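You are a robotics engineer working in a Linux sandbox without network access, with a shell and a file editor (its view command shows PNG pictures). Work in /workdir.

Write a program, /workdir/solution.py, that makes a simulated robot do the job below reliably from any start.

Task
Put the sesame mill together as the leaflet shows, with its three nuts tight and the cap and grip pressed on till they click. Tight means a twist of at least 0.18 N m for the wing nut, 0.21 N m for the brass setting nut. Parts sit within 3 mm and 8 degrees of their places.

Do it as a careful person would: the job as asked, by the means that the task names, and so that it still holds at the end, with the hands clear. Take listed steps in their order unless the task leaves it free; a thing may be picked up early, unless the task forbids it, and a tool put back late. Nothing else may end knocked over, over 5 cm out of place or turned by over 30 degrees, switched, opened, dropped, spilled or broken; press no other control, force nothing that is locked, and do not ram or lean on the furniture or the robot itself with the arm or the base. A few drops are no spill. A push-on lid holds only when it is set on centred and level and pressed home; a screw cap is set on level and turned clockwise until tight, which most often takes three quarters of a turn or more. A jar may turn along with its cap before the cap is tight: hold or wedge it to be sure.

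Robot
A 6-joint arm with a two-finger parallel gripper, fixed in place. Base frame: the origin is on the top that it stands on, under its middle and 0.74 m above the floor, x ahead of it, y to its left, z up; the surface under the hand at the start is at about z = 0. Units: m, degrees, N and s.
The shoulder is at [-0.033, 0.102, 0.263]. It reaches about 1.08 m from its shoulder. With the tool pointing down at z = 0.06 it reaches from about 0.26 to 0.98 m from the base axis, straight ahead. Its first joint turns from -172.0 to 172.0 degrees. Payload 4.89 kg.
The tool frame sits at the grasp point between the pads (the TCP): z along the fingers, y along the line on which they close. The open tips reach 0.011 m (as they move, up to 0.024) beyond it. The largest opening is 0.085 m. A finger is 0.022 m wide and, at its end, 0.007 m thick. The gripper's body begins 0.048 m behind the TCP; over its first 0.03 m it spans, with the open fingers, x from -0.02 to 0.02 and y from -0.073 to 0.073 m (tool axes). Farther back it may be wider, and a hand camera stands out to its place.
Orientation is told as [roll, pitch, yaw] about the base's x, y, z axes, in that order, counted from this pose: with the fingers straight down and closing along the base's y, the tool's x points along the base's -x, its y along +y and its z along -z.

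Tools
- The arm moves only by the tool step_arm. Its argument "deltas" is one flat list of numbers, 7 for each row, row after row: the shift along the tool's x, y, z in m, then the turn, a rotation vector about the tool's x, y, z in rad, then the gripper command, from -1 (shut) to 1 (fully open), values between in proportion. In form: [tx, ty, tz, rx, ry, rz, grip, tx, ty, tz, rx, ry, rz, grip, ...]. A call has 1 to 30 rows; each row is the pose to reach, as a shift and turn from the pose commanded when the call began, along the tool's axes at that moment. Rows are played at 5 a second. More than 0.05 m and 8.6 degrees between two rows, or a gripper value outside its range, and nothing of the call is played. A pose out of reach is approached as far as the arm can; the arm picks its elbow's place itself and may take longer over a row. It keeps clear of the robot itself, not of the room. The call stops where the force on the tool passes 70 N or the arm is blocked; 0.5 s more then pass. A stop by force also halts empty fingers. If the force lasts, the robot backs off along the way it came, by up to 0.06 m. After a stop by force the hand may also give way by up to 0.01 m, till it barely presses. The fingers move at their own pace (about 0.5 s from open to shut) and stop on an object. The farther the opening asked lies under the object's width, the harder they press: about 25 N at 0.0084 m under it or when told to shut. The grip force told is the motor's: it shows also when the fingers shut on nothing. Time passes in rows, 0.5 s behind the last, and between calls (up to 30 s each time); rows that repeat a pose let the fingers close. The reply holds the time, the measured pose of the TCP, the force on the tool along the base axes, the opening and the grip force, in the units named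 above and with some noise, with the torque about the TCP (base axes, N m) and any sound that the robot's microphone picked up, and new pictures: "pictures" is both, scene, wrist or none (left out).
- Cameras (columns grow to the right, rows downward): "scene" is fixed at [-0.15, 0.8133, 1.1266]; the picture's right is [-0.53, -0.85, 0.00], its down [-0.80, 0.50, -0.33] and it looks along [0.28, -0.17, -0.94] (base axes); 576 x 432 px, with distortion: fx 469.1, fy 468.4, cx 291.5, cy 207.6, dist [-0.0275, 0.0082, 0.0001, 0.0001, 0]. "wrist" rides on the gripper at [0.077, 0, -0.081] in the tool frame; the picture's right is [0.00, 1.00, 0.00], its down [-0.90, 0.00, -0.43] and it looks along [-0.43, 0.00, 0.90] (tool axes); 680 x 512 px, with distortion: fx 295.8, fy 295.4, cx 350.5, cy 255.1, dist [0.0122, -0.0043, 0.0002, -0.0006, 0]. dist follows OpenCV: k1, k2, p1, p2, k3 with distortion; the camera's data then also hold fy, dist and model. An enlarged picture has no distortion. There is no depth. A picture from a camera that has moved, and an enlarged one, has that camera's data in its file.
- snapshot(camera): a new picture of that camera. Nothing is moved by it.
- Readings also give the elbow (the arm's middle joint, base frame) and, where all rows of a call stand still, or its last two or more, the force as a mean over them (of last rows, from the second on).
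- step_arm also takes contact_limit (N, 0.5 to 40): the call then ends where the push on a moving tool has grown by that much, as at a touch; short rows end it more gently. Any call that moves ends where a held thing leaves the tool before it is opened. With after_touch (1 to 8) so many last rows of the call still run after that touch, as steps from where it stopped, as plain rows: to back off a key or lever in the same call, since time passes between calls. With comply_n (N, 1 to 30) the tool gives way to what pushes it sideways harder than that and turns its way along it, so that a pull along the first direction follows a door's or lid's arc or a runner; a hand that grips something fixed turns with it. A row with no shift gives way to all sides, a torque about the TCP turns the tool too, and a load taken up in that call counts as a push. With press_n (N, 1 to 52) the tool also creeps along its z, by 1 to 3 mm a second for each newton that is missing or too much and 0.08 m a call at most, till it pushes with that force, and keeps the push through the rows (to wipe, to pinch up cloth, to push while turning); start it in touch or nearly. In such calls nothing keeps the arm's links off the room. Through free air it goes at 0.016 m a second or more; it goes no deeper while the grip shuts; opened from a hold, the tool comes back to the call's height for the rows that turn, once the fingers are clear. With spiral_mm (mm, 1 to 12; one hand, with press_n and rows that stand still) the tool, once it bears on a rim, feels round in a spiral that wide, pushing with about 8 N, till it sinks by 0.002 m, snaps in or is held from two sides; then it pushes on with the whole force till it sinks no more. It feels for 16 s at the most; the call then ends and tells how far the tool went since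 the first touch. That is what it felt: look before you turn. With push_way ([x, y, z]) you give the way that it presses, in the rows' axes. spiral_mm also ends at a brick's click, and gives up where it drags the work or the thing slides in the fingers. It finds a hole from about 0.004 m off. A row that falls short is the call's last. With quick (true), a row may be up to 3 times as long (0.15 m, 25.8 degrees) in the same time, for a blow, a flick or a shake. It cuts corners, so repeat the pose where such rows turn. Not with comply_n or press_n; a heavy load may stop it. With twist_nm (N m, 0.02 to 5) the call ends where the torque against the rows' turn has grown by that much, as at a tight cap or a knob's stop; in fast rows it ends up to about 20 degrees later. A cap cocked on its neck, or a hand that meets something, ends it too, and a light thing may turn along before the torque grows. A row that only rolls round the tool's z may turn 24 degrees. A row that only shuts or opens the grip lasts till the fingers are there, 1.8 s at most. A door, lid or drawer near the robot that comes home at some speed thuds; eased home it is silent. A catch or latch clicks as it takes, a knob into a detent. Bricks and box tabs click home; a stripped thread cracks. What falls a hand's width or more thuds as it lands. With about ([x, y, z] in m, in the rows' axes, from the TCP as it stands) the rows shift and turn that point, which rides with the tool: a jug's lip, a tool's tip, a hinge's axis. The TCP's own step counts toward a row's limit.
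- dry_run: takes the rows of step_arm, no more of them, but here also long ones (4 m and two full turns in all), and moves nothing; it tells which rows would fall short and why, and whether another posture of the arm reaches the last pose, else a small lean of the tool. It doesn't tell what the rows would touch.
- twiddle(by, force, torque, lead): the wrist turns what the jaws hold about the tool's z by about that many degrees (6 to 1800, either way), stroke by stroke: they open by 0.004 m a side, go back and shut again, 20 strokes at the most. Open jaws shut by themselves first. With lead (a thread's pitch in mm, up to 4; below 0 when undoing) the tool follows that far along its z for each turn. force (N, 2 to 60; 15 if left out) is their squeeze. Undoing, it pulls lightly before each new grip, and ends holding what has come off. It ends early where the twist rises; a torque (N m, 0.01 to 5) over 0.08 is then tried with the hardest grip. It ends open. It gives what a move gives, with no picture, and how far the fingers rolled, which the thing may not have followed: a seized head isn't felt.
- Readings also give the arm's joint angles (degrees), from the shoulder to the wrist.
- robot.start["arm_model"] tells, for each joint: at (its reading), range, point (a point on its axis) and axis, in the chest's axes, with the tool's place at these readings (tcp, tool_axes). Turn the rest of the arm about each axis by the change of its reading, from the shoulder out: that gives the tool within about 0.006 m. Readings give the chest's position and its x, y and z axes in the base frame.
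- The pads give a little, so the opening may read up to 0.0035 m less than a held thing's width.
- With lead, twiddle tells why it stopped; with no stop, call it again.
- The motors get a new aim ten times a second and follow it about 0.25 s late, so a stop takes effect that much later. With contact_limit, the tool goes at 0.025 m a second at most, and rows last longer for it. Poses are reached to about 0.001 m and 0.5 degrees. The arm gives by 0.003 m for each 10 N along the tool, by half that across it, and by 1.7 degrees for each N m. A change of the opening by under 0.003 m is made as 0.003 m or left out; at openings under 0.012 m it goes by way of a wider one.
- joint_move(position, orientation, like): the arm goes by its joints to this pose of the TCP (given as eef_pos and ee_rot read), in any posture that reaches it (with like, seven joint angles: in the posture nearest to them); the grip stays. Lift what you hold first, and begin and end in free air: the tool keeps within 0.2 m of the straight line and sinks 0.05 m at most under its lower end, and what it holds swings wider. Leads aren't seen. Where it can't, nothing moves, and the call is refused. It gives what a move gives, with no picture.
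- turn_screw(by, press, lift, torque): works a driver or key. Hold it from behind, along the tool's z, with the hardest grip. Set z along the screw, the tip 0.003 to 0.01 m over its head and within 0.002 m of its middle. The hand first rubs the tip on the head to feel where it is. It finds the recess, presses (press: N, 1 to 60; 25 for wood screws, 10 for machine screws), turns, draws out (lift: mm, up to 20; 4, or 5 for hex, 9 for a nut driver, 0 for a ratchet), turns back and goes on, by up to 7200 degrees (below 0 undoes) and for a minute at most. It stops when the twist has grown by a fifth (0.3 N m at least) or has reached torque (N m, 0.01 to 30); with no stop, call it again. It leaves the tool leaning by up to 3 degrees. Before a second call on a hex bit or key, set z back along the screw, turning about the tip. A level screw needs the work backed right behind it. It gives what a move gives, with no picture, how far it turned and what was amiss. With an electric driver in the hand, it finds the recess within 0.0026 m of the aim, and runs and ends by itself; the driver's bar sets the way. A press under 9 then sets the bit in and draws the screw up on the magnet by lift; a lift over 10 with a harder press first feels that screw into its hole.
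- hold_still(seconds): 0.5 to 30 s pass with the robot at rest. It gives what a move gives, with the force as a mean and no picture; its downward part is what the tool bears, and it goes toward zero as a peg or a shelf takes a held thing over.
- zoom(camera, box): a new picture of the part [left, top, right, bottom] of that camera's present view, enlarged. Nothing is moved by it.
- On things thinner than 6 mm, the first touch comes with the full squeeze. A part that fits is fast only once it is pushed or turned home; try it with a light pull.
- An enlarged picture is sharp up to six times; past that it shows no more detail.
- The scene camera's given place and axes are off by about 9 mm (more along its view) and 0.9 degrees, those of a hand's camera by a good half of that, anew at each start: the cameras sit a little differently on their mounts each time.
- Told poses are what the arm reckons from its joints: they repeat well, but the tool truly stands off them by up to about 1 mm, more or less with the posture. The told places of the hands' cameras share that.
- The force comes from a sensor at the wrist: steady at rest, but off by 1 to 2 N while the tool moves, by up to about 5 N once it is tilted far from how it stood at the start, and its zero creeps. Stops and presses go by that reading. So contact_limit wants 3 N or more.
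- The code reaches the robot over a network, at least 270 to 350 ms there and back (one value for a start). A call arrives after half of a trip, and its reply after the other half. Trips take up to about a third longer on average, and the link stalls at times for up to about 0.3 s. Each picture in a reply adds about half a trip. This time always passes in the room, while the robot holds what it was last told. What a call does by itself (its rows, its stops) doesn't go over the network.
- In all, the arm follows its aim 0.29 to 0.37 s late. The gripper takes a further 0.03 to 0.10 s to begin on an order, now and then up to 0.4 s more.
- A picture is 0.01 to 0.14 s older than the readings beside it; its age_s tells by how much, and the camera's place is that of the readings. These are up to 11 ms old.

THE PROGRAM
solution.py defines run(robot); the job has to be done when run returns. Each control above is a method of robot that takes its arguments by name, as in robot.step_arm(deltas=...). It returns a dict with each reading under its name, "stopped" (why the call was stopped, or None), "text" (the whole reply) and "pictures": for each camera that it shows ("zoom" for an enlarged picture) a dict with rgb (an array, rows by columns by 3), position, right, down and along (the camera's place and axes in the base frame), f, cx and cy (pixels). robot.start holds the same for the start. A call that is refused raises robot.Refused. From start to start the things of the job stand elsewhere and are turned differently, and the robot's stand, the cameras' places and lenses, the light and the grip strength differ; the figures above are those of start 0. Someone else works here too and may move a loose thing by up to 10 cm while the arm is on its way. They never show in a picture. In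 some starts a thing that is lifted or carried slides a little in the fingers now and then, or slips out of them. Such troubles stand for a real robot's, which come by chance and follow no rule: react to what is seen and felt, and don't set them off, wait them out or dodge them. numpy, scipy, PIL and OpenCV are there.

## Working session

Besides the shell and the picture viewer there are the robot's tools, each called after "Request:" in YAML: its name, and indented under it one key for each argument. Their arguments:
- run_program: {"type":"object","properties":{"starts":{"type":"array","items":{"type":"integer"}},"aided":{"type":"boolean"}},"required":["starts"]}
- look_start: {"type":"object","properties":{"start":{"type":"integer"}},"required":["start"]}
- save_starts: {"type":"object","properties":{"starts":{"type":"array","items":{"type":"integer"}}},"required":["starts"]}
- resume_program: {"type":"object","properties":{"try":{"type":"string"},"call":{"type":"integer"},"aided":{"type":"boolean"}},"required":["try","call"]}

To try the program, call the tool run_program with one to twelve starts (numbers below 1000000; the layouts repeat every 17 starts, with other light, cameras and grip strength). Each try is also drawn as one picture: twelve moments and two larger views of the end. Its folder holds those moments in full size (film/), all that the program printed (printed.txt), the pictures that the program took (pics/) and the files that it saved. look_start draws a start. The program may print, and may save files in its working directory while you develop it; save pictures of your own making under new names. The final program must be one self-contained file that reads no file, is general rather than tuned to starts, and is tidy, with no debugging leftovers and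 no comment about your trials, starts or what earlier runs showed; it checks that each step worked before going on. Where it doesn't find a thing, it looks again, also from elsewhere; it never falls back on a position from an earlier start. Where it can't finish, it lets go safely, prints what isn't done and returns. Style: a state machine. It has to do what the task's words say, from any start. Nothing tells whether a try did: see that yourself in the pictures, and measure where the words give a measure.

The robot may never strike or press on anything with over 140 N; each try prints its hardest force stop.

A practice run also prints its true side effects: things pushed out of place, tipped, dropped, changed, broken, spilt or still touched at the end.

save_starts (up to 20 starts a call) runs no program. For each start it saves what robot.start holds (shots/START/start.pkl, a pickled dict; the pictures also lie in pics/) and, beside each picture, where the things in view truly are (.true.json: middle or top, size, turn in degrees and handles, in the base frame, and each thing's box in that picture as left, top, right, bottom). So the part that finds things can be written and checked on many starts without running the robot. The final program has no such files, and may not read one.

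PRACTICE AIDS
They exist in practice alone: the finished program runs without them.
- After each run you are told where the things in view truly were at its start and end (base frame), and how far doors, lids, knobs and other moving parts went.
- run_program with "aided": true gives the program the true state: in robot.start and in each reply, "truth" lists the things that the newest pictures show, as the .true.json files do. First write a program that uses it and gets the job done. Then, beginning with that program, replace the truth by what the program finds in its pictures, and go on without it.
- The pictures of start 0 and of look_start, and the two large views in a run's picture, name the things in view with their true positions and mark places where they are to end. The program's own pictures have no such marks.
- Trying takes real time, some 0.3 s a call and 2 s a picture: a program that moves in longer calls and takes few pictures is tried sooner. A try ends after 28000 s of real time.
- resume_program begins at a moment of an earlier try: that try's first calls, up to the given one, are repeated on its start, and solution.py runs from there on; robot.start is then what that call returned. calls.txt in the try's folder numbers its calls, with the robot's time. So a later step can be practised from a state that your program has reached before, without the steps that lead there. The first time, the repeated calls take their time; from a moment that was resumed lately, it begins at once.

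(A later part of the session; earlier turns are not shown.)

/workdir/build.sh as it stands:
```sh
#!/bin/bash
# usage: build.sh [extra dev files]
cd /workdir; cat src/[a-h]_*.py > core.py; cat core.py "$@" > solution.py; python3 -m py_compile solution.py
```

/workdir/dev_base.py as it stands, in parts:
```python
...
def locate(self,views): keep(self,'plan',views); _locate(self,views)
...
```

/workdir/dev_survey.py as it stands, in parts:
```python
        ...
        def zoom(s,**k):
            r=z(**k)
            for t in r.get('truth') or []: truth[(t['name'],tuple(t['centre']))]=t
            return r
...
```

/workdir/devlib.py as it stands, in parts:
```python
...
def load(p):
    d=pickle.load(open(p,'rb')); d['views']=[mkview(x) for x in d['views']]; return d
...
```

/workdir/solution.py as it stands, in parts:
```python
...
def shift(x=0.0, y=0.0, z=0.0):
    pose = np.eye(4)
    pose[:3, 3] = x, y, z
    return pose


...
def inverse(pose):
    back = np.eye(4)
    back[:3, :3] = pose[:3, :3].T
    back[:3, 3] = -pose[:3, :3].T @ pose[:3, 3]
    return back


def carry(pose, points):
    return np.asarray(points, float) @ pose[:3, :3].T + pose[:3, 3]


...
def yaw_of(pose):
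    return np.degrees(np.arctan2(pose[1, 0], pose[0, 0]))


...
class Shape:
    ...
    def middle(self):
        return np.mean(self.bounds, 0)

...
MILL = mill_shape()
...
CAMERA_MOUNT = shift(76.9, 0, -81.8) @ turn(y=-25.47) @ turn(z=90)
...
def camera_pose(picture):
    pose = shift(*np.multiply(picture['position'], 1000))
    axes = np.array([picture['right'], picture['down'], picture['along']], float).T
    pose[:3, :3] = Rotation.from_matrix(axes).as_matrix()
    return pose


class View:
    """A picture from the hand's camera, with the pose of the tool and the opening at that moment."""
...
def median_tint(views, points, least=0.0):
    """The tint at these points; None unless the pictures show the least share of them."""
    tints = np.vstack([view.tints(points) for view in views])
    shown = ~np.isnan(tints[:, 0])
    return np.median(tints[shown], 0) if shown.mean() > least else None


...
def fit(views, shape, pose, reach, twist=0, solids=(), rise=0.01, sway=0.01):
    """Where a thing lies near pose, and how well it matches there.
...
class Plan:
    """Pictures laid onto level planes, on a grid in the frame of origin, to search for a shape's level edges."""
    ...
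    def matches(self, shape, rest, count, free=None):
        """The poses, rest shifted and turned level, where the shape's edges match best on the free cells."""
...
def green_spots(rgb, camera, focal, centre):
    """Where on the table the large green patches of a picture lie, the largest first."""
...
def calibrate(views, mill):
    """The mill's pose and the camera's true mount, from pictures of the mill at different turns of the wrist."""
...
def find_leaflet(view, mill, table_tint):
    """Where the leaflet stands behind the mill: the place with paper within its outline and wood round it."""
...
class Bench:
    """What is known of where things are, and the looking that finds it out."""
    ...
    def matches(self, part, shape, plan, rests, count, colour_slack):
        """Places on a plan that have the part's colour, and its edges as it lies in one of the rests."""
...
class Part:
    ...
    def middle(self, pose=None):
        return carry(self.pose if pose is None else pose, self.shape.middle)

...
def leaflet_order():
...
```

Request:
run_program:
  starts: [100,101,102,103,104,105,106,107,108,109,110,111]
  aided: false

```text
start 100: the program ran to its end; ended at 1575 s after 571 calls; force stops 0; side effects: none; picture: runs/031_start100/film.png
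truly, at the start (base frame, m): meal drawer middle [0.241, 0.491, 0.017], turned -90.0 degrees; short brass bush middle [0.07, 0.613, 0.007], turned -60.0 degrees; lower grinding disc middle [0.11, 0.81, 0.006], turned -83.0 degrees; mill runner middle [0.092, 0.681, 0.033], turned -84.0 degrees; mill housing middle [0.307, 0.925, 0.022], turned -105.0 degrees; white spacer middle [0.08, 0.344, 0.006], turned -101.0 degrees; white spacer middle [0.37, 0.238, 0.006], turned -105.0 degrees; steel hopper middle [0.302, 0.747, 0.016], turned -69.0 degrees; mill crank middle [0.256, 0.32, 0.012], turned -79.0 degrees; blue collar middle [0.166, 0.366, 0.004], turned -100.0 degrees; wing nut middle [0.33, 0.462, 0.01], turned -101.0 degrees; wing nut middle [0.34, 0.314, 0.01], turned -85.0 degrees; crank grip middle [0.043, 0.515, 0.018], turned -62.0 degrees; brass setting nut middle [0.142, 0.509, 0.007], turned -100.0 degrees; axle cap middle [0.122, 0.384, 0.008], turned -122.0 degrees
truly, at the end (base frame, m): meal drawer middle [0.239, 0.6, 0.025], turned -90.0 degrees; mill runner middle [0.25, 0.6, 0.1], turned -89.0 degrees; mill housing middle [0.25, 0.6, 0.076], turned -90.0 degrees; white spacer middle [0.25, 0.664, 0.068], turned 109.0 degrees; white spacer middle [0.25, 0.535, 0.068], turned -31.0 degrees; steel hopper middle [0.251, 0.6, 0.102], turned -70.0 degrees; mill crank middle [0.251, 0.565, 0.134], turned -89.0 degrees; blue collar middle [0.25, 0.6, 0.138], turned -57.0 degrees; wing nut middle [0.25, 0.536, 0.083], turned -141.0 degrees; wing nut middle [0.25, 0.664, 0.083], turned -136.0 degrees; crank grip middle [0.252, 0.528, 0.152], turned -77.0 degrees; brass setting nut middle [0.25, 0.6, 0.149], turned -80.0 degrees; axle cap middle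 [0.25, 0.6, 0.168], turned -122.0 degrees; mill leaflet middle [0.484, 0.669, 0.133], turned -93.0 degrees
housing: it is not between the pads
The mill is together.

start 101: the program ran to its end; ended at 1461 s after 567 calls; force stops 0; side effects: none; picture: runs/031_start101/film.png
truly, at the start (base frame, m): meal drawer middle [0.366, 0.499, 0.017], turned -103.0 degrees; short brass bush middle [0.188, 0.687, 0.007], turned -68.0 degrees; lower grinding disc middle [0.07, 0.864, 0.006], turned -55.0 degrees; mill runner middle [0.042, 0.724, 0.033], turned -121.0 degrees; mill housing middle [0.318, 0.945, 0.022], turned -64.0 degrees; white spacer middle [0.204, 0.24, 0.006], turned -71.0 degrees; white spacer middle [0.262, 0.282, 0.006], turned -96.0 degrees; steel hopper middle [0.283, 0.75, 0.016], turned -104.0 degrees; mill crank middle [0.278, 0.357, 0.012], turned -71.0 degrees; blue collar middle [0.04, 0.345, 0.004], turned -91.0 degrees; wing nut middle [0.243, 0.476, 0.01], turned -101.0 degrees; wing nut middle [0.102, 0.283, 0.01], turned -110.0 degrees; crank grip middle [0.183, 0.521, 0.018], turned -128.0 degrees; brass setting nut middle [0.072, 0.58, 0.007], turned -62.0 degrees; axle cap middle [0.162, 0.292, 0.008], turned -70.0 degrees
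truly, at the end (base frame, m): meal drawer middle [0.238, 0.601, 0.025], turned -90.0 degrees; mill runner middle [0.25, 0.6, 0.1], turned -150.0 degrees; mill housing middle [0.25, 0.6, 0.076], turned 90.0 degrees; white spacer middle [0.25, 0.664, 0.068], turned -56.0 degrees; white spacer middle [0.25, 0.537, 0.068], turned -37.0 degrees; steel hopper middle [0.251, 0.6, 0.102], turned -104.0 degrees; mill crank middle [0.25, 0.566, 0.134], turned -91.0 degrees; blue collar middle [0.25, 0.6, 0.138], turned -78.0 degrees; wing nut middle [0.25, 0.664, 0.083], turned -141.0 degrees; wing nut middle [0.25, 0.536, 0.083], turned 99.0 degrees; crank grip middle [0.249, 0.528, 0.152], turned -98.0 degrees; brass setting nut middle [0.25, 0.6, 0.149], turned -69.0 degrees; axle cap middle [0.25, 0.6, 0.168], turned -54.0 degrees
The mill is together.

start 102: the program ran to its end; ended at 1493 s after 566 calls; force stops 0; side effects: none; picture: runs/031_start102/film.png
truly, at the start (base frame, m): meal drawer middle [0.305, 0.436, 0.017], turned -73.0 degrees; short brass bush middle [0.075, 0.712, 0.007], turned -86.0 degrees; lower grinding disc middle [0.083, 0.899, 0.006], turned -66.0 degrees; mill runner middle [0.085, 0.807, 0.033], turned -94.0 degrees; mill housing middle [0.401, 0.925, 0.022], turned -124.0 degrees; white spacer middle [0.167, 0.294, 0.006], turned -98.0 degrees; white spacer middle [0.258, 0.212, 0.006], turned -68.0 degrees; steel hopper middle [0.229, 0.732, 0.016], turned -82.0 degrees; mill crank middle [0.362, 0.322, 0.012], turned -82.0 degrees; blue collar middle [0.102, 0.384, 0.004], turned -114.0 degrees; wing nut middle [0.088, 0.445, 0.01], turned -86.0 degrees; wing nut middle [0.297, 0.28, 0.01], turned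 -89.0 degrees; crank grip middle [0.011, 0.449, 0.018], turned -109.0 degrees; brass setting nut middle [0.137, 0.476, 0.007], turned -53.0 degrees; axle cap middle [0.214, 0.323, 0.008], turned -98.0 degrees
truly, at the end (base frame, m): meal drawer middle [0.238, 0.601, 0.025], turned -90.0 degrees; mill runner middle [0.25, 0.6, 0.1], turned -136.0 degrees; mill housing middle [0.25, 0.6, 0.076], turned 89.0 degrees; white spacer middle [0.25, 0.536, 0.068], turned -53.0 degrees; white spacer middle [0.25, 0.664, 0.068], turned 63.0 degrees; steel hopper middle [0.25, 0.6, 0.102], turned -96.0 degrees; mill crank middle [0.257, 0.566, 0.134], turned -79.0 degrees; blue collar middle [0.25, 0.6, 0.138], turned -126.0 degrees; wing nut middle [0.25, 0.536, 0.083], turned -141.0 degrees; wing nut middle [0.25, 0.664, 0.083], turned -137.0 degrees; crank grip middle [0.264, 0.529, 0.152], turned -121.0 degrees; brass setting nut middle [0.25, 0.6, 0.149], turned -73.0 degrees; axle cap middle [0.25, 0.6, 0.168], turned -83.0 degrees
The mill is together.

start 103: the program ran to its end; ended at 1615 s after 627 calls; force stops 0; side effects: none; picture: runs/031_start103/film.png
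truly, at the start (base frame, m): meal drawer middle [0.164, 0.486, 0.017], turned -81.0 degrees; short brass bush middle [0.156, 0.704, 0.007], turned -51.0 degrees; lower grinding disc middle [0.074, 0.898, 0.006], turned -54.0 degrees; mill runner middle [0.072, 0.813, 0.033], turned -96.0 degrees; mill housing middle [0.294, 0.941, 0.022], turned -118.0 degrees; white spacer middle [0.097, 0.294, 0.006], turned -129.0 degrees; white spacer middle [0.409, 0.313, 0.006], turned -76.0 degrees; steel hopper middle [0.255, 0.773, 0.016], turned -76.0 degrees; mill crank middle [0.316, 0.311, 0.012], turned -99.0 degrees; blue collar middle [0.218, 0.35, 0.004], turned -63.0 degrees; wing nut middle [0.299, 0.412, 0.01], turned -93.0 degrees; wing nut middle [0.254, 0.405, 0.01], turned -103.0 degrees; crank grip middle [0.096, 0.387, 0.018], turned -112.0 degrees; brass setting nut middle [0.053, 0.574, 0.007], turned -104.0 degrees; axle cap middle [0.078, 0.34, 0.008], turned -117.0 degrees
truly, at the end (base frame, m): meal drawer middle [0.239, 0.6, 0.025], turned -90.0 degrees; mill runner middle [0.25, 0.6, 0.1], turned -149.0 degrees; mill housing middle [0.251, 0.6, 0.076], turned 90.0 degrees; white spacer middle [0.251, 0.664, 0.068], turned 1.0 degrees; white spacer middle [0.25, 0.536, 0.068], turned -16.0 degrees; steel hopper middle [0.251, 0.6, 0.102], turned -77.0 degrees; mill crank middle [0.251, 0.565, 0.132], turned -89.0 degrees; blue collar middle [0.25, 0.6, 0.139], turned -48.0 degrees; wing nut middle [0.25, 0.536, 0.083], turned -141.0 degrees; wing nut middle [0.25, 0.664, 0.083], turned -138.0 degrees; crank grip middle [0.096, 0.387, 0.018], turned -112.0 degrees; brass setting nut middle [0.053, 0.574, 0.007], turned -104.0 degrees; axle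 cap middle [0.078, 0.34, 0.008], turned -117.0 degrees; mill leaflet middle [0.496, 0.687, 0.133], turned -91.0 degrees
second spacer: it has moved in the fingers
brass setting nut: it is not between the pads
brass setting nut: it is not between the pads
brass setting nut: it is not between the pads
brass setting nut: it is not between the pads
brass setting nut: it is not between the pads
brass setting nut: it is not between the pads
brass setting nut: it is not between the pads
brass setting nut: it is not between the pads
brass setting nut: it is not between the pads
brass setting nut: it is not between the pads
brass setting nut: it is not between the pads
brass setting nut: it is not between the pads
brass setting nut: it is not between the pads
brass setting nut: it is not between the pads
brass setting nut: it is not between the pads
brass setting nut: it is not between the pads
Not done: brass setting nut, axle cap, crank grip

start 104: the program ran to its end; ended at 1633 s after 683 calls; force stops 0; side effects: none; picture: runs/031_start104/film.png
truly, at the start (base frame, m): meal drawer middle [0.218, 0.453, 0.017], turned -87.0 degrees; short brass bush middle [0.142, 0.675, 0.007], turned -103.0 degrees; lower grinding disc middle [0.085, 0.933, 0.006], turned -67.0 degrees; mill runner middle [0.152, 0.808, 0.033], turned -60.0 degrees; mill housing middle [0.289, 0.926, 0.022], turned -71.0 degrees; white spacer middle [0.194, 0.196, 0.006], turned -107.0 degrees; steel hopper middle [0.277, 0.756, 0.016], turned -90.0 degrees; mill crank middle [0.297, 0.331, 0.012], turned -74.0 degrees; blue collar middle [0.072, 0.358, 0.004], turned -103.0 degrees; wing nut middle [0.191, 0.369, 0.01], turned -111.0 degrees; wing nut middle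 [0.096, 0.408, 0.01], turned -69.0 degrees; crank grip middle [0.145, 0.375, 0.018], turned -77.0 degrees; brass setting nut middle [0.088, 0.484, 0.007], turned -102.0 degrees; axle cap middle [0.229, 0.33, 0.008], turned -99.0 degrees
truly, at the end (base frame, m): meal drawer middle [0.239, 0.6, 0.025], turned -90.0 degrees; mill runner middle [0.25, 0.6, 0.1], turned -89.0 degrees; mill housing middle [0.251, 0.6, 0.076], turned -90.0 degrees; white spacer middle [0.251, 0.664, 0.068], turned -97.0 degrees; white spacer middle [0.251, 0.536, 0.068], turned -13.0 degrees; steel hopper middle [0.251, 0.6, 0.102], turned -91.0 degrees; mill crank middle [0.25, 0.566, 0.134], turned -91.0 degrees; blue collar middle [0.251, 0.6, 0.138], turned -144.0 degrees; wing nut middle [0.25, 0.664, 0.083], turned -137.0 degrees; wing nut middle [0.25, 0.536, 0.083], turned -142.0 degrees; crank grip middle [0.249, 0.528, 0.152], turned -77.0 degrees; brass setting nut middle [0.25, 0.6, 0.149], turned -137.0 degrees; axle cap middle [0.25, 0.6, 0.168], turned -84.0 degrees; mill leaflet middle [0.451, 0.613, 0.133], turned -93.0 degrees
brass bush: it has moved in the fingers
The mill is together.

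start 105: the program ran to its end; ended at 1816 s after 682 calls; force stops 0; side effects: none; picture: runs/031_start105/film.png
truly, at the start (base frame, m): meal drawer middle [0.188, 0.466, 0.017], turned -106.0 degrees; short brass bush middle [0.112, 0.704, 0.007], turned -117.0 degrees; lower grinding disc middle [0.034, 0.795, 0.006], turned -130.0 degrees; mill runner middle [0.169, 0.829, 0.033], turned -82.0 degrees; mill housing middle [0.387, 0.894, 0.022], turned -94.0 degrees; white spacer middle [0.211, 0.236, 0.006], turned -81.0 degrees; white spacer middle [0.27, 0.218, 0.006], turned -78.0 degrees; steel hopper middle [0.277, 0.721, 0.016], turned -79.0 degrees; mill crank middle [0.383, 0.384, 0.012], turned -58.0 degrees; blue collar middle [0.215, 0.317, 0.004], turned -66.0 degrees; wing nut middle [0.328, 0.473, 0.01], turned -120.0 degrees; wing nut middle [0.307, 0.401, 0.01], turned -122.0 degrees; crank grip middle [0.05, 0.52, 0.018], turned -96.0 degrees; brass setting nut middle [0.1, 0.572, 0.007], turned -98.0 degrees; axle cap middle [0.264, 0.359, 0.008], turned -121.0 degrees; mill leaflet middle [0.546, 0.542, 0.133], turned -87.0 degrees
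truly, at the end (base frame, m): meal drawer middle [0.239, 0.601, 0.025], turned -90.0 degrees; mill runner middle [0.25, 0.6, 0.1], turned -90.0 degrees; mill housing middle [0.25, 0.6, 0.076], turned 90.0 degrees; white spacer middle [0.25, 0.664, 0.068], turned -20.0 degrees; white spacer middle [0.25, 0.536, 0.068], turned -3.0 degrees; steel hopper middle [0.25, 0.6, 0.102], turned -80.0 degrees; mill crank middle [0.25, 0.566, 0.134], turned -91.0 degrees; blue collar middle [0.25, 0.6, 0.138], turned -82.0 degrees; wing nut middle [0.25, 0.664, 0.083], turned -138.0 degrees; wing nut middle [0.25, 0.536, 0.083], turned -139.0 degrees; crank grip middle [0.249, 0.528, 0.152], turned -110.0 degrees; brass setting nut middle [0.25, 0.6, 0.149], turned -10.0 degrees; axle cap middle [0.25, 0.6, 0.168], turned -106.0 degrees
drawer: it does not enter its slot
drawer: it does not enter its slot
drawer: it does not enter its slot
drawer: it does not enter its slot
drawer: it does not enter its slot
The mill is together.

start 106: the program ran to its end; ended at 1465 s after 578 calls; force stops 0; side effects: none; picture: runs/031_start106/film.png
truly, at the start (base frame, m): meal drawer middle [0.322, 0.489, 0.017], turned -108.0 degrees; short brass bush middle [0.067, 0.678, 0.007], turned -90.0 degrees; lower grinding disc middle [0.101, 0.906, 0.006], turned -76.0 degrees; mill runner middle [0.138, 0.795, 0.033], turned -73.0 degrees; mill housing middle [0.219, 0.954, 0.022], turned -71.0 degrees; white spacer middle [0.079, 0.22, 0.006], turned -56.0 degrees; white spacer middle [0.394, 0.284, 0.006], turned -96.0 degrees; steel hopper middle [0.277, 0.722, 0.016], turned -88.0 degrees; mill crank middle [0.386, 0.37, 0.012], turned -93.0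 degrees; blue collar middle [0.272, 0.319, 0.004], turned -128.0 degrees; wing nut middle [0.331, 0.397, 0.01], turned -118.0 degrees; wing nut middle [0.318, 0.335, 0.01], turned -89.0 degrees; crank grip middle [0.212, 0.425, 0.018], turned -98.0 degrees; brass setting nut middle [0.071, 0.58, 0.007], turned -77.0 degrees; axle cap middle [0.256, 0.384, 0.008], turned -77.0 degrees
truly, at the end (base frame, m): meal drawer middle [0.239, 0.6, 0.025], turned -90.0 degrees; mill runner middle [0.25, 0.6, 0.1], turned -89.0 degrees; mill housing middle [0.25, 0.599, 0.076], turned 90.0 degrees; white spacer middle [0.25, 0.664, 0.068], turned -56.0 degrees; white spacer middle [0.25, 0.536, 0.068], turned -21.0 degrees; steel hopper middle [0.25, 0.6, 0.102], turned -88.0 degrees; mill crank middle [0.25, 0.566, 0.134], turned -90.0 degrees; blue collar middle [0.25, 0.6, 0.138], turned -85.0 degrees; wing nut middle [0.25, 0.536, 0.083], turned -144.0 degrees; wing nut middle [0.25, 0.664, 0.083], turned -141.0 degrees; crank grip middle [0.251, 0.528, 0.152], turned -98.0 degrees; brass setting nut middle [0.25, 0.6, 0.149], turned -61.0 degrees; axle cap middle [0.25, 0.6, 0.168], turned -17.0 degrees
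The mill is together.

start 107: the program ran to its end; ended at 1623 s after 615 calls; force stops 0; side effects: none; picture: runs/031_start107/film.png
truly, at the start (base frame, m): meal drawer middle [0.344, 0.494, 0.017], turned -112.0 degrees; short brass bush middle [0.082, 0.743, 0.007], turned -121.0 degrees; lower grinding disc middle [0.155, 0.863, 0.006], turned -58.0 degrees; mill runner middle [0.07, 0.829, 0.033], turned -82.0 degrees; mill housing middle [0.279, 0.938, 0.022], turned -64.0 degrees; white spacer middle [0.216, 0.236, 0.006], turned -76.0 degrees; white spacer middle [0.411, 0.251, 0.006], turned -97.0 degrees; steel hopper middle [0.369, 0.681, 0.016], turned -75.0 degrees; mill crank middle [0.267, 0.355, 0.012], turned -92.0 degrees; blue collar middle [0.08, 0.355, 0.004], turned -61.0 degrees; wing nut middle [0.098, 0.425, 0.01], turned -79.0 degrees; wing nut middle [0.323, 0.401, 0.01], turned -87.0 degrees; crank grip middle [0.188, 0.505, 0.018], turned -67.0 degrees; brass setting nut middle [0.119, 0.491, 0.007], turned -113.0 degrees; axle cap middle [0.177, 0.374, 0.008], turned -93.0 degrees; mill leaflet middle [0.549, 0.579, 0.133], turned -91.0 degrees
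truly, at the end (base frame, m): meal drawer middle [0.238, 0.6, 0.025], turned -90.0 degrees; mill runner middle [0.25, 0.6, 0.1], turned -91.0 degrees; mill housing middle [0.25, 0.6, 0.076], turned 90.0 degrees; white spacer middle [0.25, 0.664, 0.068], turned -16.0 degrees; white spacer middle [0.25, 0.536, 0.068], turned -22.0 degrees; steel hopper middle [0.25, 0.6, 0.102], turned -46.0 degrees; mill crank middle [0.249, 0.566, 0.134], turned -92.0 degrees; blue collar middle [0.25, 0.6, 0.138], turned -100.0 degrees; wing nut middle [0.25, 0.664, 0.083], turned -131.0 degrees; wing nut middle [0.25, 0.536, 0.083], turned -137.0 degrees; crank grip middle [0.248, 0.528, 0.152], turned -68.0 degrees; brass setting nut middle [0.25, 0.6, 0.149], turned -151.0 degrees; axle cap middle [0.25, 0.6, 0.168], turned -94.0 degrees
drawer: the arm was stopped on its way: stopped in row 5: the held thing left the tool; the commanded pose is now the measured one
housing: it is no longer where it was
first wing nut: it has moved in the fingers
The mill is together.

start 108: the program ran to its end; ended at 1474 s after 588 calls; force stops 0; side effects: none; picture: runs/031_start108/film.png
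truly, at the start (base frame, m): meal drawer middle [0.208, 0.484, 0.017], turned -77.0 degrees; short brass bush middle [0.252, 0.755, 0.007], turned -89.0 degrees; lower grinding disc middle [0.111, 0.894, 0.006], turned -81.0 degrees; mill runner middle [0.081, 0.77, 0.033], turned -68.0 degrees; mill housing middle [0.272, 0.919, 0.022], turned -100.0 degrees; white spacer middle [0.343, 0.261, 0.006], turned -60.0 degrees; white spacer middle [0.232, 0.325, 0.006], turned -67.0 degrees; steel hopper middle [0.368, 0.686, 0.016], turned -102.0 degrees; mill crank middle [0.386, 0.419, 0.012], turned -124.0 degrees; blue collar middle [0.061, 0.351, 0.004], turned -61.0 degrees; wing nut middle [0.3, 0.381, 0.01], turned -77.0 degrees; wing nut middle [0.104, 0.296, 0.01], turned -90.0 degrees; crank grip middle [0.112, 0.394, 0.018], turned -110.0 degrees; brass setting nut middle [0.104, 0.51, 0.007], turned -112.0 degrees; axle cap middle [0.21, 0.275, 0.008], turned -118.0 degrees
truly, at the end (base frame, m): meal drawer middle [0.238, 0.6, 0.025], turned -90.0 degrees; mill runner middle [0.25, 0.6, 0.1], turned -89.0 degrees; mill housing middle [0.251, 0.6, 0.076], turned -90.0 degrees; white spacer middle [0.25, 0.536, 0.068], turned 15.0 degrees; white spacer middle [0.25, 0.664, 0.068], turned 159.0 degrees; steel hopper middle [0.25, 0.6, 0.102], turned -72.0 degrees; mill crank middle [0.251, 0.566, 0.134], turned -90.0 degrees; blue collar middle [0.25, 0.6, 0.138], turned -48.0 degrees; wing nut middle [0.25, 0.536, 0.083], turned -140.0 degrees; wing nut middle [0.25, 0.664, 0.083], turned -140.0 degrees; crank grip middle [0.251, 0.528, 0.152], turned -110.0 degrees; brass setting nut middle [0.25, 0.6, 0.149], turned -99.0 degrees; axle cap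 middle [0.25, 0.6, 0.168], turned -88.0 degrees
The mill is together.

start 109: the program ran to its end; ended at 1433 s after 523 calls; force stops 0; side effects: none; picture: runs/031_start109/film.png
truly, at the start (base frame, m): meal drawer middle [0.253, 0.438, 0.017], turned -85.0 degrees; short brass bush middle [0.111, 0.643, 0.007], turned -86.0 degrees; lower grinding disc middle [0.187, 0.91, 0.006], turned -94.0 degrees; mill runner middle [0.102, 0.816, 0.033], turned -76.0 degrees; mill housing middle [0.338, 0.942, 0.022], turned -66.0 degrees; white spacer middle [0.125, 0.372, 0.006], turned -52.0 degrees; white spacer middle [0.374, 0.37, 0.006], turned -94.0 degrees; steel hopper middle [0.262, 0.767, 0.016], turned -87.0 degrees; mill crank middle [0.354, 0.456, 0.012], turned -97.0 degrees; blue collar middle [0.25, 0.291, 0.004], turned -79.0 degrees; wing nut middle [0.234, 0.353, 0.01], turned -109.0 degrees; wing nut middle [0.074, 0.353, 0.01], turned -60.0 degrees; crank grip middle [0.086, 0.419, 0.018], turned -73.0 degrees; brass setting nut middle [0.147, 0.484, 0.007], turned -115.0 degrees; axle cap middle [0.039, 0.411, 0.008], turned -74.0 degrees; mill leaflet middle [0.538, 0.646, 0.133], turned -97.0 degrees
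truly, at the end (base frame, m): meal drawer middle [0.239, 0.6, 0.025], turned -90.0 degrees; mill runner middle [0.25, 0.6, 0.1], turned -89.0 degrees; mill housing middle [0.25, 0.599, 0.076], turned 90.0 degrees; white spacer middle [0.25, 0.536, 0.068], turned -52.0 degrees; white spacer middle [0.25, 0.664, 0.068], turned 145.0 degrees; steel hopper middle [0.25, 0.6, 0.102], turned -87.0 degrees; mill crank middle [0.251, 0.566, 0.134], turned -90.0 degrees; blue collar middle [0.25, 0.6, 0.138], turned -81.0 degrees; wing nut middle [0.25, 0.664, 0.083], turned -135.0 degrees; wing nut middle [0.25, 0.536, 0.083], turned -137.0 degrees; crank grip middle [0.251, 0.529, 0.152], turned -87.0 degrees; brass setting nut middle [0.25, 0.6, 0.149], turned -86.0 degrees; axle cap middle [0.25, 0.6, 0.168], turned -45.0 degrees
The mill is together.

start 110: the program ran to its end; ended at 1471 s after 560 calls; force stops 0; side effects: none; picture: runs/031_start110/film.png
truly, at the start (base frame, m): meal drawer middle [0.57, 0.114, 0.017], turned -120.0 degrees; short brass bush middle [0.6, 0.432, 0.007], turned -151.0 degrees; lower grinding disc middle [0.714, 0.589, 0.006], turned -149.0 degrees; mill runner middle [0.619, 0.51, 0.033], turned -148.0 degrees; mill housing middle [0.859, 0.486, 0.022], turned -108.0 degrees; white spacer middle [0.373, 0.022, 0.006], turned -102.0 degrees; white spacer middle [0.407, -0.055, 0.006], turned -97.0 degrees; steel hopper middle [0.688, 0.33, 0.016], turned -121.0 degrees; mill crank middle [0.449, 0.012, 0.012], turned -118.0 degrees; blue collar middle [0.342, 0.057, 0.004], turned -129.0 degrees; wing nut middle [0.449, 0.159, 0.01], turned -152.0 degrees; wing nut middle [0.431, 0.097, 0.01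], turned -166.0 degrees; crank grip middle [0.338, 0.241, 0.018], turned -121.0 degrees; brass setting nut middle [0.489, 0.24, 0.007], turned -167.0 degrees; axle cap middle [0.381, 0.076, 0.008], turned -121.0 degrees; forming tube middle [0.251, -0.177, 0.017], turned -135.0 degrees
truly, at the end (base frame, m): meal drawer middle [0.593, 0.256, 0.025], turned -135.0 degrees; mill runner middle [0.601, 0.248, 0.1], turned 166.0 degrees; mill housing middle [0.6, 0.248, 0.076], turned 45.0 degrees; white spacer middle [0.646, 0.292, 0.068], turned 138.0 degrees; white spacer middle [0.556, 0.202, 0.068], turned 34.0 degrees; steel hopper middle [0.601, 0.247, 0.102], turned -120.0 degrees; mill crank middle [0.577, 0.223, 0.134], turned -135.0 degrees; blue collar middle [0.601, 0.248, 0.138], turned -114.0 degrees; wing nut middle [0.556, 0.202, 0.083], turned 175.0 degrees; wing nut middle [0.646, 0.293, 0.083], turned -177.0 degrees; crank grip middle [0.551, 0.197, 0.152], turned -135.0 degrees; brass setting nut middle [0.601, 0.247, 0.149], turned -158.0 degrees; axle cap middle [0.601, 0.247, 0.168], turned -91.0 degrees; mill leaflet middle [0.742, -0.017, 0.133], turned -143.0 degrees
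crank: the arm was stopped on its way: stopped in row 5: the held thing left the tool; the commanded pose is now the measured one
The mill is together.

start 111: the program ran to its end; ended at 1580 s after 609 calls; force stops 0; side effects: none; picture: runs/031_start111/film.png
truly, at the start (base frame, m): meal drawer middle [0.297, 0.447, 0.017], turned -94.0 degrees; short brass bush middle [0.051, 0.668, 0.007], turned -129.0 degrees; lower grinding disc middle [0.168, 0.794, 0.006], turned -101.0 degrees; mill runner middle [0.058, 0.801, 0.033], turned -93.0 degrees; mill housing middle [0.28, 0.955, 0.022], turned -77.0 degrees; white spacer middle [0.247, 0.288, 0.006], turned -111.0 degrees; white spacer middle [0.228, 0.225, 0.006], turned -68.0 degrees; steel hopper middle [0.278, 0.765, 0.016], turned -82.0 degrees; mill crank middle [0.304, 0.352, 0.012], turned -76.0 degrees; blue collar middle [0.238, 0.349, 0.004], turned -61.0 degrees; wing nut middle [0.093, 0.479, 0.01], turned -100.0 degrees; wing nut middle [0.096, 0.424, 0.01], turned -78.0 degrees; crank grip middle [0.137, 0.511, 0.018], turned -108.0 degrees; brass setting nut middle [0.081, 0.576, 0.007], turned -88.0 degrees; axle cap middle [0.203, 0.4, 0.008], turned -113.0 degrees
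truly, at the end (base frame, m): meal drawer middle [0.238, 0.601, 0.025], turned -90.0 degrees; mill runner middle [0.25, 0.6, 0.1], turned -150.0 degrees; mill housing middle [0.25, 0.6, 0.076], turned 90.0 degrees; white spacer middle [0.25, 0.664, 0.068], turned 129.0 degrees; white spacer middle [0.25, 0.536, 0.068], turned -144.0 degrees; steel hopper middle [0.25, 0.6, 0.102], turned -83.0 degrees; mill crank middle [0.25, 0.566, 0.134], turned -91.0 degrees; blue collar middle [0.25, 0.6, 0.138], turned -79.0 degrees; wing nut middle [0.25, 0.664, 0.083], turned -137.0 degrees; wing nut middle [0.25, 0.536, 0.083], turned -139.0 degrees; crank grip middle [0.249, 0.528, 0.152], turned -123.0 degrees; brass setting nut middle [0.25, 0.6, 0.149], turned -60.0 degrees; axle cap middle [0.25, 0.6, 0.168], turned -99.0 degrees
drawer: it does not enter its slot
The mill is together.
```

```bash
cd /workdir; cp -r src src_031; cp solution.py tmp/solution_031.py; ls runs/031_start103 runs/031_start103/pics | head -30; ls runs/031_start103/pics | wc -l; sed -n '1,3p' runs/031_start103/calls.txt; grep -n "" runs/031_start103/calls.txt | sed -n '440,490p' | cut -c1-150
```

```text
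runs/031_start103:
calls.txt
film
film.png
pics
printed.txt
solution.py

runs/031_start103/pics:
000_scene.json
000_scene.png
000_wrist.json
000_wrist.png
001_scene.json
001_scene.png
004_zoom.json
004_zoom.png
007_zoom.json
007_zoom.png
009_zoom.json
009_zoom.png
012_zoom.json
012_zoom.png
014_zoom.json
014_zoom.png
017_zoom.json
017_zoom.png
019_zoom.json
019_zoom.png
022_zoom.json
166
1 0.2 s snapshot
2 1.4 s step_arm
3 4.3 s step_arm
440:440 1156.4 s step_arm
441:441 1158.3 s step_arm
442:442 1159.6 s step_arm
443:443 1160.9 s step_arm
444:444 1164.8 s step_arm
445:445 1165.1 s zoom
446:446 1165.8 s zoom
447:447 1166.5 s zoom
448:448 1171.5 s step_arm
449:449 1175.8 s step_arm
450:450 1177.9 s step_arm
451:451 1179.5 s step_arm
452:452 1180.8 s hold_still
453:453 1182.3 s step_arm
454:454 1183.6 s step_arm
455:455 1185.2 s step_arm
456:456 1189.8 s step_arm
457:457 1193.7 s step_arm
458:458 1194.0 s zoom
459:459 1198.9 s step_arm
460:460 1203.2 s step_arm
461:461 1205.3 s step_arm
462:462 1206.8 s step_arm
463:463 1208.2 s hold_still
464:464 1209.7 s step_arm
465:465 1211.0 s step_arm
466:466 1212.4 s step_arm
467:467 1217.3 s step_arm
468:468 1221.2 s step_arm
469:469 1221.5 s zoom
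470:470 1226.5 s step_arm
471:471 1230.8 s step_arm
472:472 1232.9 s step_arm
473:473 1234.6 s step_arm
474:474 1236.0 s hold_still
475:475 1237.5 s step_arm
476:476 1238.8 s step_arm
477:477 1240.3 s step_arm
478:478 1245.0 s step_arm
479:479 1248.9 s step_arm
480:480 1249.2 s zoom
481:481 1254.5 s step_arm
482:482 1258.8 s step_arm
483:483 1260.9 s step_arm
484:484 1262.4 s step_arm
485:485 1263.7 s hold_still
486:486 1265.2 s step_arm
487:487 1266.5 s step_arm
488:488 1268.0 s step_arm
489:489 1272.5 s step_arm
490:490 1276.4 s step_arm
```

View /workdir/runs/031_start103/film.png

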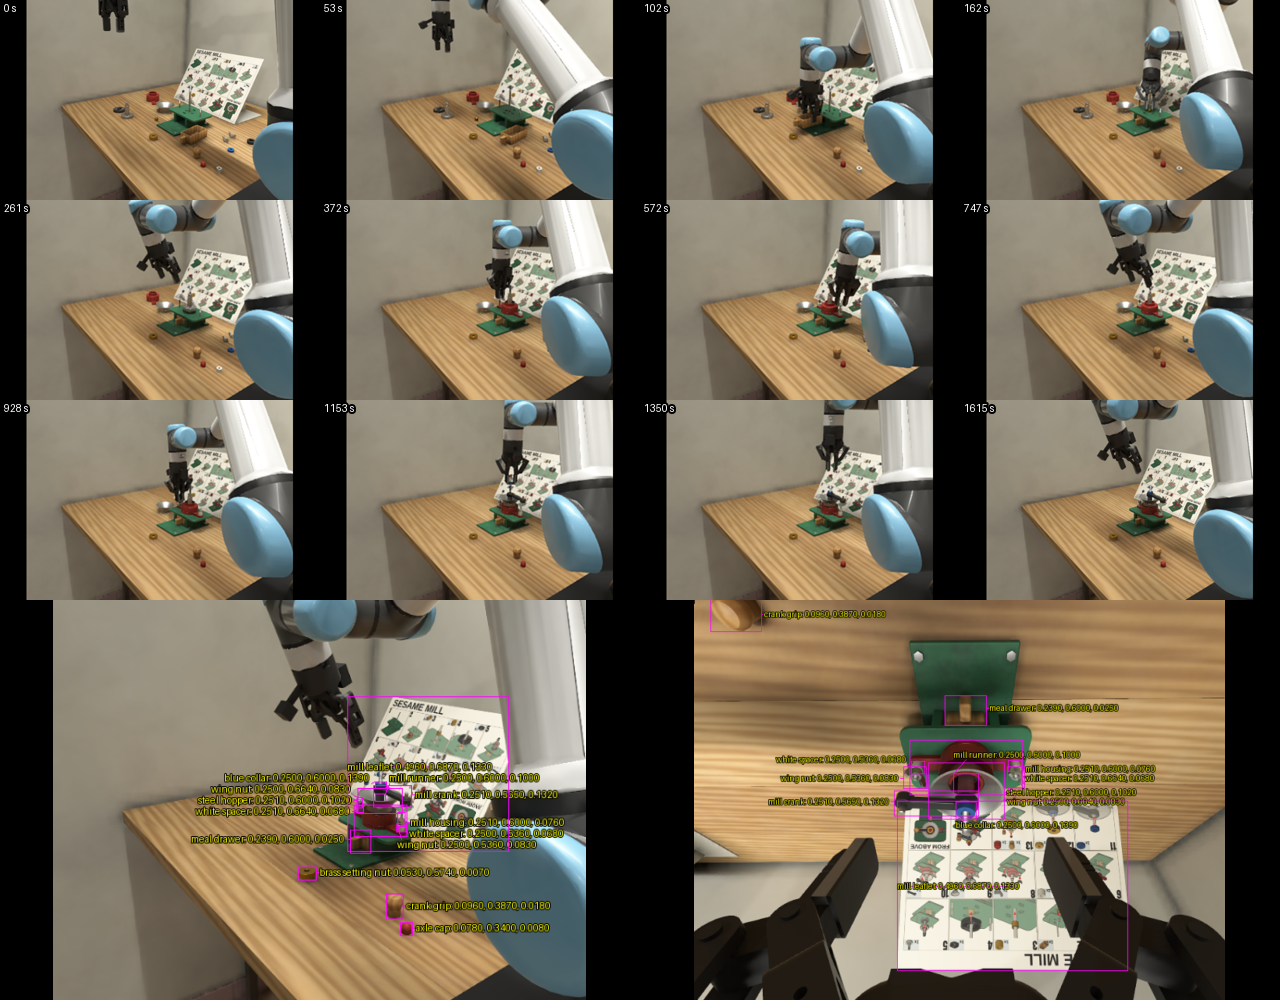

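```bash
cd /workdir; ls runs/031_start103/pics/*.png | sed 's/.*pics.//' | tr '\n' ' '; cat runs/031_start103/pics/447_zoom.json; python3 - <<'E'
import cv2,numpy as np,glob
fs=sorted(glob.glob('runs/031_start103/pics/*zoom.png'))
sel=[f for f in fs if 30<=int(f.split('/')[-1][:3])<=38]+[f for f in fs if int(f.split('/')[-1][:3]) in(446,447,448)]
print(sel)
ims=[cv2.resize(cv2.imread(f),(680,512)) for f in sel][:6]
while len(ims)<6: ims.append(ims[0]*0)
cv2.imwrite('tmp/a.jpg',np.vstack([np.hstack(ims[:3]),np.hstack(ims[3:])]))
E
```

```text
000_scene.png 000_wrist.png 001_scene.png 004_zoom.png 007_zoom.png 009_zoom.png 012_zoom.png 014_zoom.png 017_zoom.png 019_zoom.png 022_zoom.png 024_zoom.png 027_zoom.png 029_zoom.png 032_zoom.png 034_zoom.png 037_zoom.png 039_zoom.png 042_zoom.png 044_zoom.png 049_zoom.png 057_zoom.png 078_zoom.png 083_zoom.png 089_zoom.png 100_zoom.png 103_zoom.png 111_zoom.png 120_zoom.png 125_zoom.png 131_zoom.png 142_zoom.png 146_zoom.png 154_zoom.png 162_zoom.png 165_zoom.png 171_zoom.png 178_zoom.png 182_zoom.png 188_zoom.png 199_zoom.png 202_zoom.png 204_zoom.png 206_zoom.png 208_zoom.png 212_zoom.png 219_zoom.png 229_zoom.png 233_zoom.png 238_zoom.png 247_zoom.png 346_zoom.png 349_zoom.png 354_zoom.png 362_zoom.png 451_zoom.png 454_zoom.png 459_zoom.png 466_zoom.png 470_zoom.png 475_zoom.png 484_zoom.png 488_zoom.png 493_zoom.png 501_zoom.png 502_zoom.png 503_zoom.png 514_zoom.png 526_zoom.png 537_zoom.png 548_zoom.png 560_zoom.png 571_zoom.png 583_zoom.png 594_zoom.png 605_zoom.png 617_zoom.png 628_zoom.png 639_zoom.png 651_zoom.png 662_zoom.png 673_zoom.png 685_zoom.png ['runs/031_start103/pics/032_zoom.png', 'runs/031_start103/pics/034_zoom.png', 'runs/031_start103/pics/037_zoom.png']cat: runs/031_start103/pics/447_zoom.json: No such file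 or directory
```

View /workdir/tmp/a.jpg

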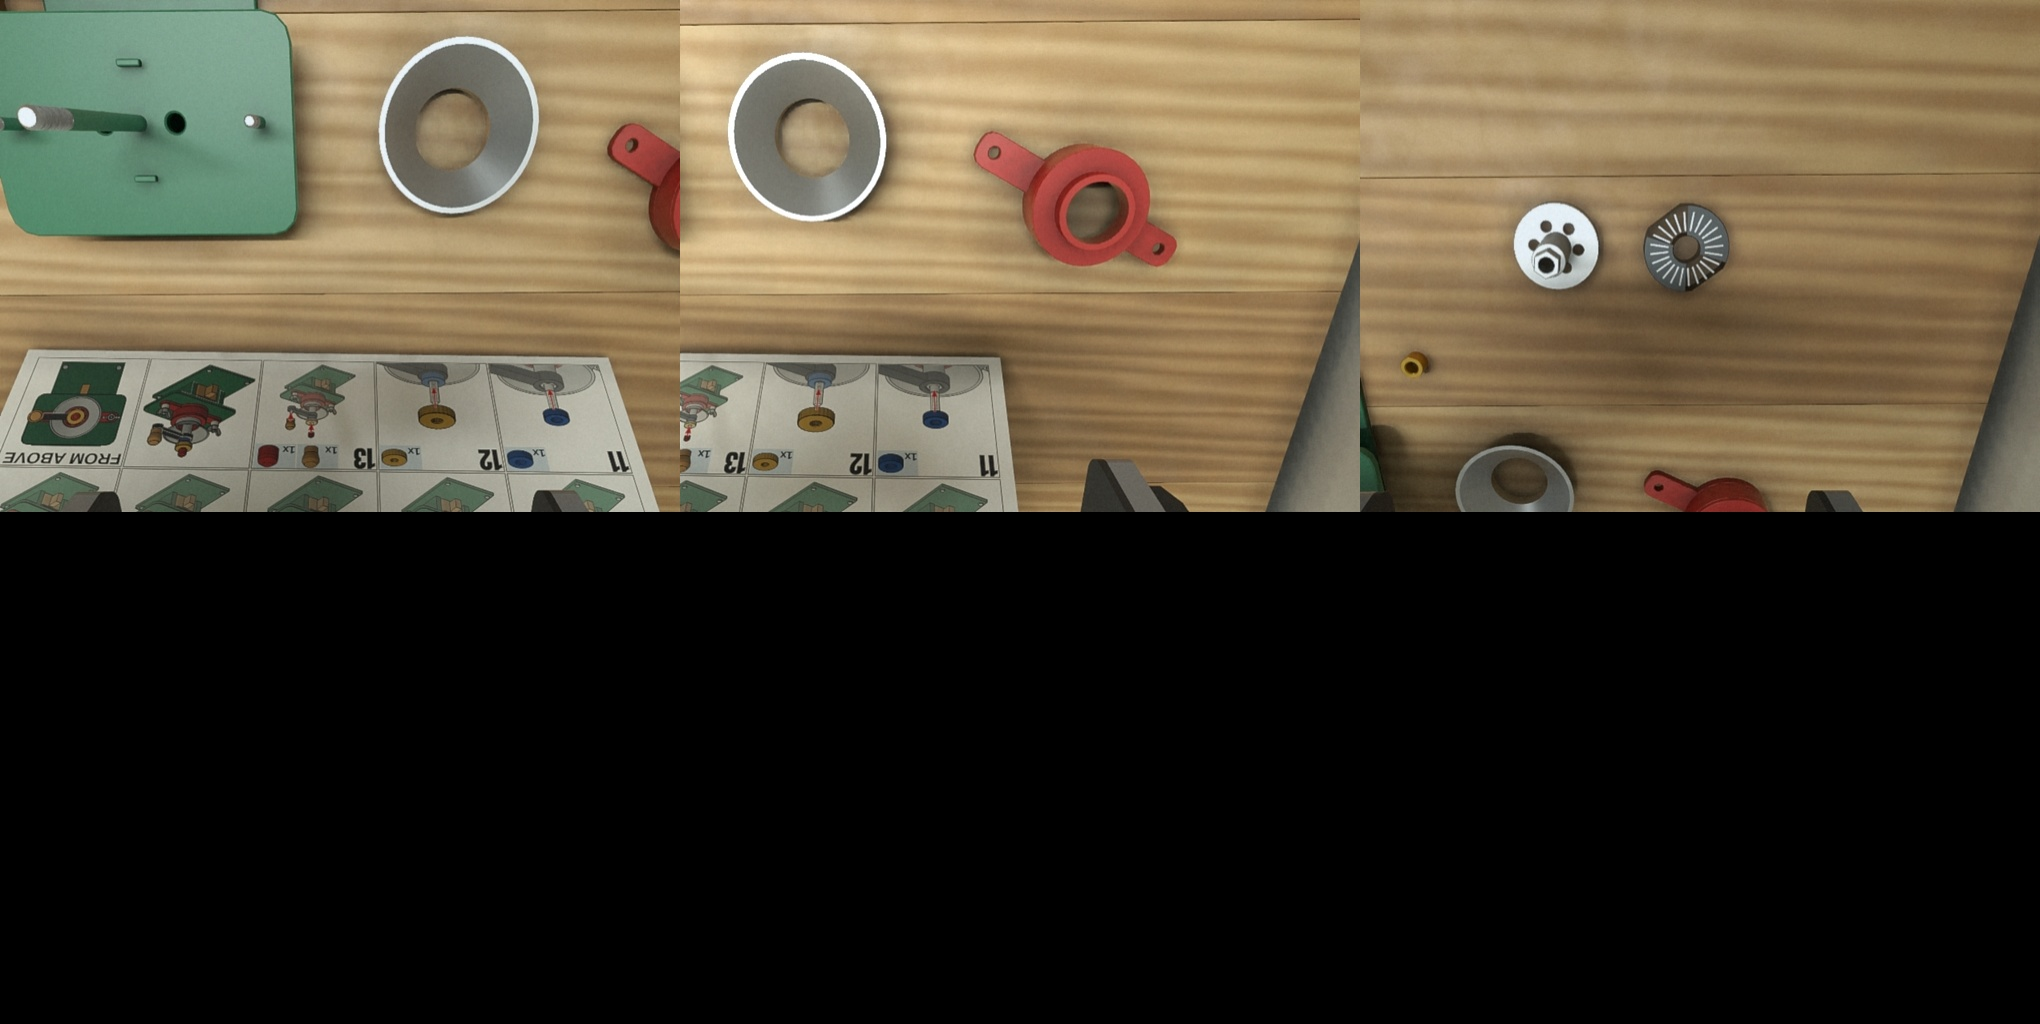

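```bash
cd /workdir; cat runs/031_start103/pics/502_zoom.json; echo; python3 - <<'E'
import cv2,numpy as np,glob
ims=[cv2.resize(cv2.imread('runs/031_start103/pics/%03d_zoom.png'%n),(500,376)) for n in (39,42,502)]
cv2.imwrite('tmp/a.jpg',np.hstack(ims))
E
```

```text
{"position": [0.0375, 0.6006, 0.2569], "right": [0.0006, 1.0, -0.0004], "down": [0.6359, -0.0001, 0.7717], "along": [0.7717, -0.0007, -0.6359], "f": 1572.7, "cx": 363.6, "cy": -114.8, "age_s": 0.024}
```

View /workdir/tmp/a.jpg

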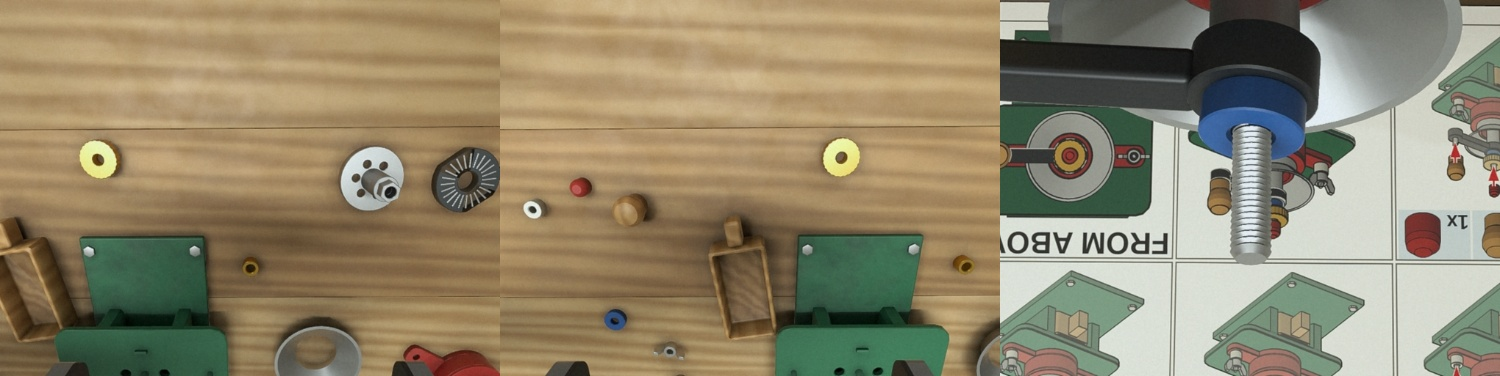

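```bash
cd /workdir; ./build.sh dev_base.py >/dev/null; cp tmp/solution_031.py solution.py; cat > replay.py <<'E'
"""offline: survey on the pictures of a clean run"""
from devlib import *
import glob,json,sys
def views_of(run):
    out=[]
    for f in sorted(glob.glob(run+'/pics/*zoom.png'),key=lambda f:int(f.split('/')[-1].split('_')[0])):
        p=json.load(open(f[:-3]+'json')); p['file']=f; out.append(p)
    return out
def mk(p,mount=CAMERA_MOUNT,gap=85.):
    p=dict(p,rgb=cv2.imread(p['file'])[...,::-1].copy())
    return View(p,(camera_pose(p)@inverse(CAMERA_MOUNT))[:3,3],gap,mount)
def bench_of(run):
    ps=views_of(run); v=mk(ps[0])
    guess=green_spots(v.rgb,v.camera,v.focal,v.centre)[0]
    plan=Plan([v],shift(*guess[:2]),(-260,260),(-260,260),2.0)
    pose=fit([v],MILL,plan.matches(MILL,shift(),1)[0],6,2,rise=8)[0]
    b=Bench(None,leaflet_order())
    b.mill,mount,share=calibrate([mk(p) for p in ps[1:8]],shift(z=-pose[2,3])@pose)
    views=[mk(p,mount) for p in ps[8:16]]
    table=np.stack(np.meshgrid(np.arange(-280,90,10),np.arange(-400,400,10),0),-1).reshape(-1,3)
    b.table_tint=median_tint(views,carry(b.mill,table)); b.leaflet=find_leaflet(mk(ps[16],mount),b.mill,b.table_tint)
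    return b,views,mount,ps
def cached(run):
    f=run+'/bench.pkl'
    try: d=pickle.load(open(f,'rb'))
    except Exception:
        b,views,mount,ps=bench_of(run); d=dict(mill=b.mill,tint=b.table_tint,leaflet=b.leaflet,mount=mount); pickle.dump(d,open(f,'wb'))
    b=Bench(None,leaflet_order()); b.mill,b.table_tint,b.leaflet=d['mill'],d['tint'],d['leaflet']; ps=views_of(run)
    return b,[mk(p,d['mount']) for p in ps[8:16]],d['mount'],ps
def one(run):
    out=[]
    core.DEBUG_FOUND=lambda part,found: out.append('%s %s'%(part.name,'%.2f/%.2f'%(found[0].merit,found[0].share)+str(np.round(part.middle(found[0].pose))[:2]) if found else 'NONE')) if not found or found[0].share<.68 else None
    b,views,mount,ps=cached(run); b.locate(views)
    return '%s mill %s %.1f %s'%(run,b.mill[:3,3],yaw_of(b.mill),out)
if __name__=='__main__':
    from multiprocessing import Pool
    cv2.setNumThreads(1)
    for r in Pool(2).imap(one,sys.argv[1:]): print(r,flush=True)
E
time OMP_NUM_THREADS=1 python3 replay.py runs/031_*
```

```text
runs/031_start100 mill [250.15 599.95  -0.01] 0.1 []
runs/031_start101 mill [249.18 600.81  -0.  ] 0.2 []
runs/031_start102 mill [250.8  601.22   0.  ] 0.1 []
runs/031_start103 mill [251.71 600.39   0.01] -0.1 ['brass setting nut NONE']
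runs/031_start104 mill [250.32 599.74  -0.01] -0.0 []
runs/031_start105 mill [250.49 600.04  -0.  ] 0.1 []
runs/031_start106 mill [250.27 599.56  -0.01] 0.1 []
runs/031_start107 mill [249.15 600.17  -0.01] 0.1 []
runs/031_start108 mill [249.98 599.6    0.01] 0.2 []
runs/031_start109 mill [251.84 600.29  -0.  ] 0.2 ['drawer 0.47/0.65[255. 439.]', 'runner 0.51/0.68[104. 817.]', 'second wing nut 0.36/0.63[236. 353.]', 'blue collar 0.56/0.65[252. 291.]', 'second spacer 0.53/0.68[377. 370.]']
runs/031_start110 mill [600.54 247.15   0.01] -44.9 []
runs/031_start111 mill [250.27 599.65  -0.  ] 0.1 []
real	1m29.181s
user	2m48.415s
sys	0m4.643s
```

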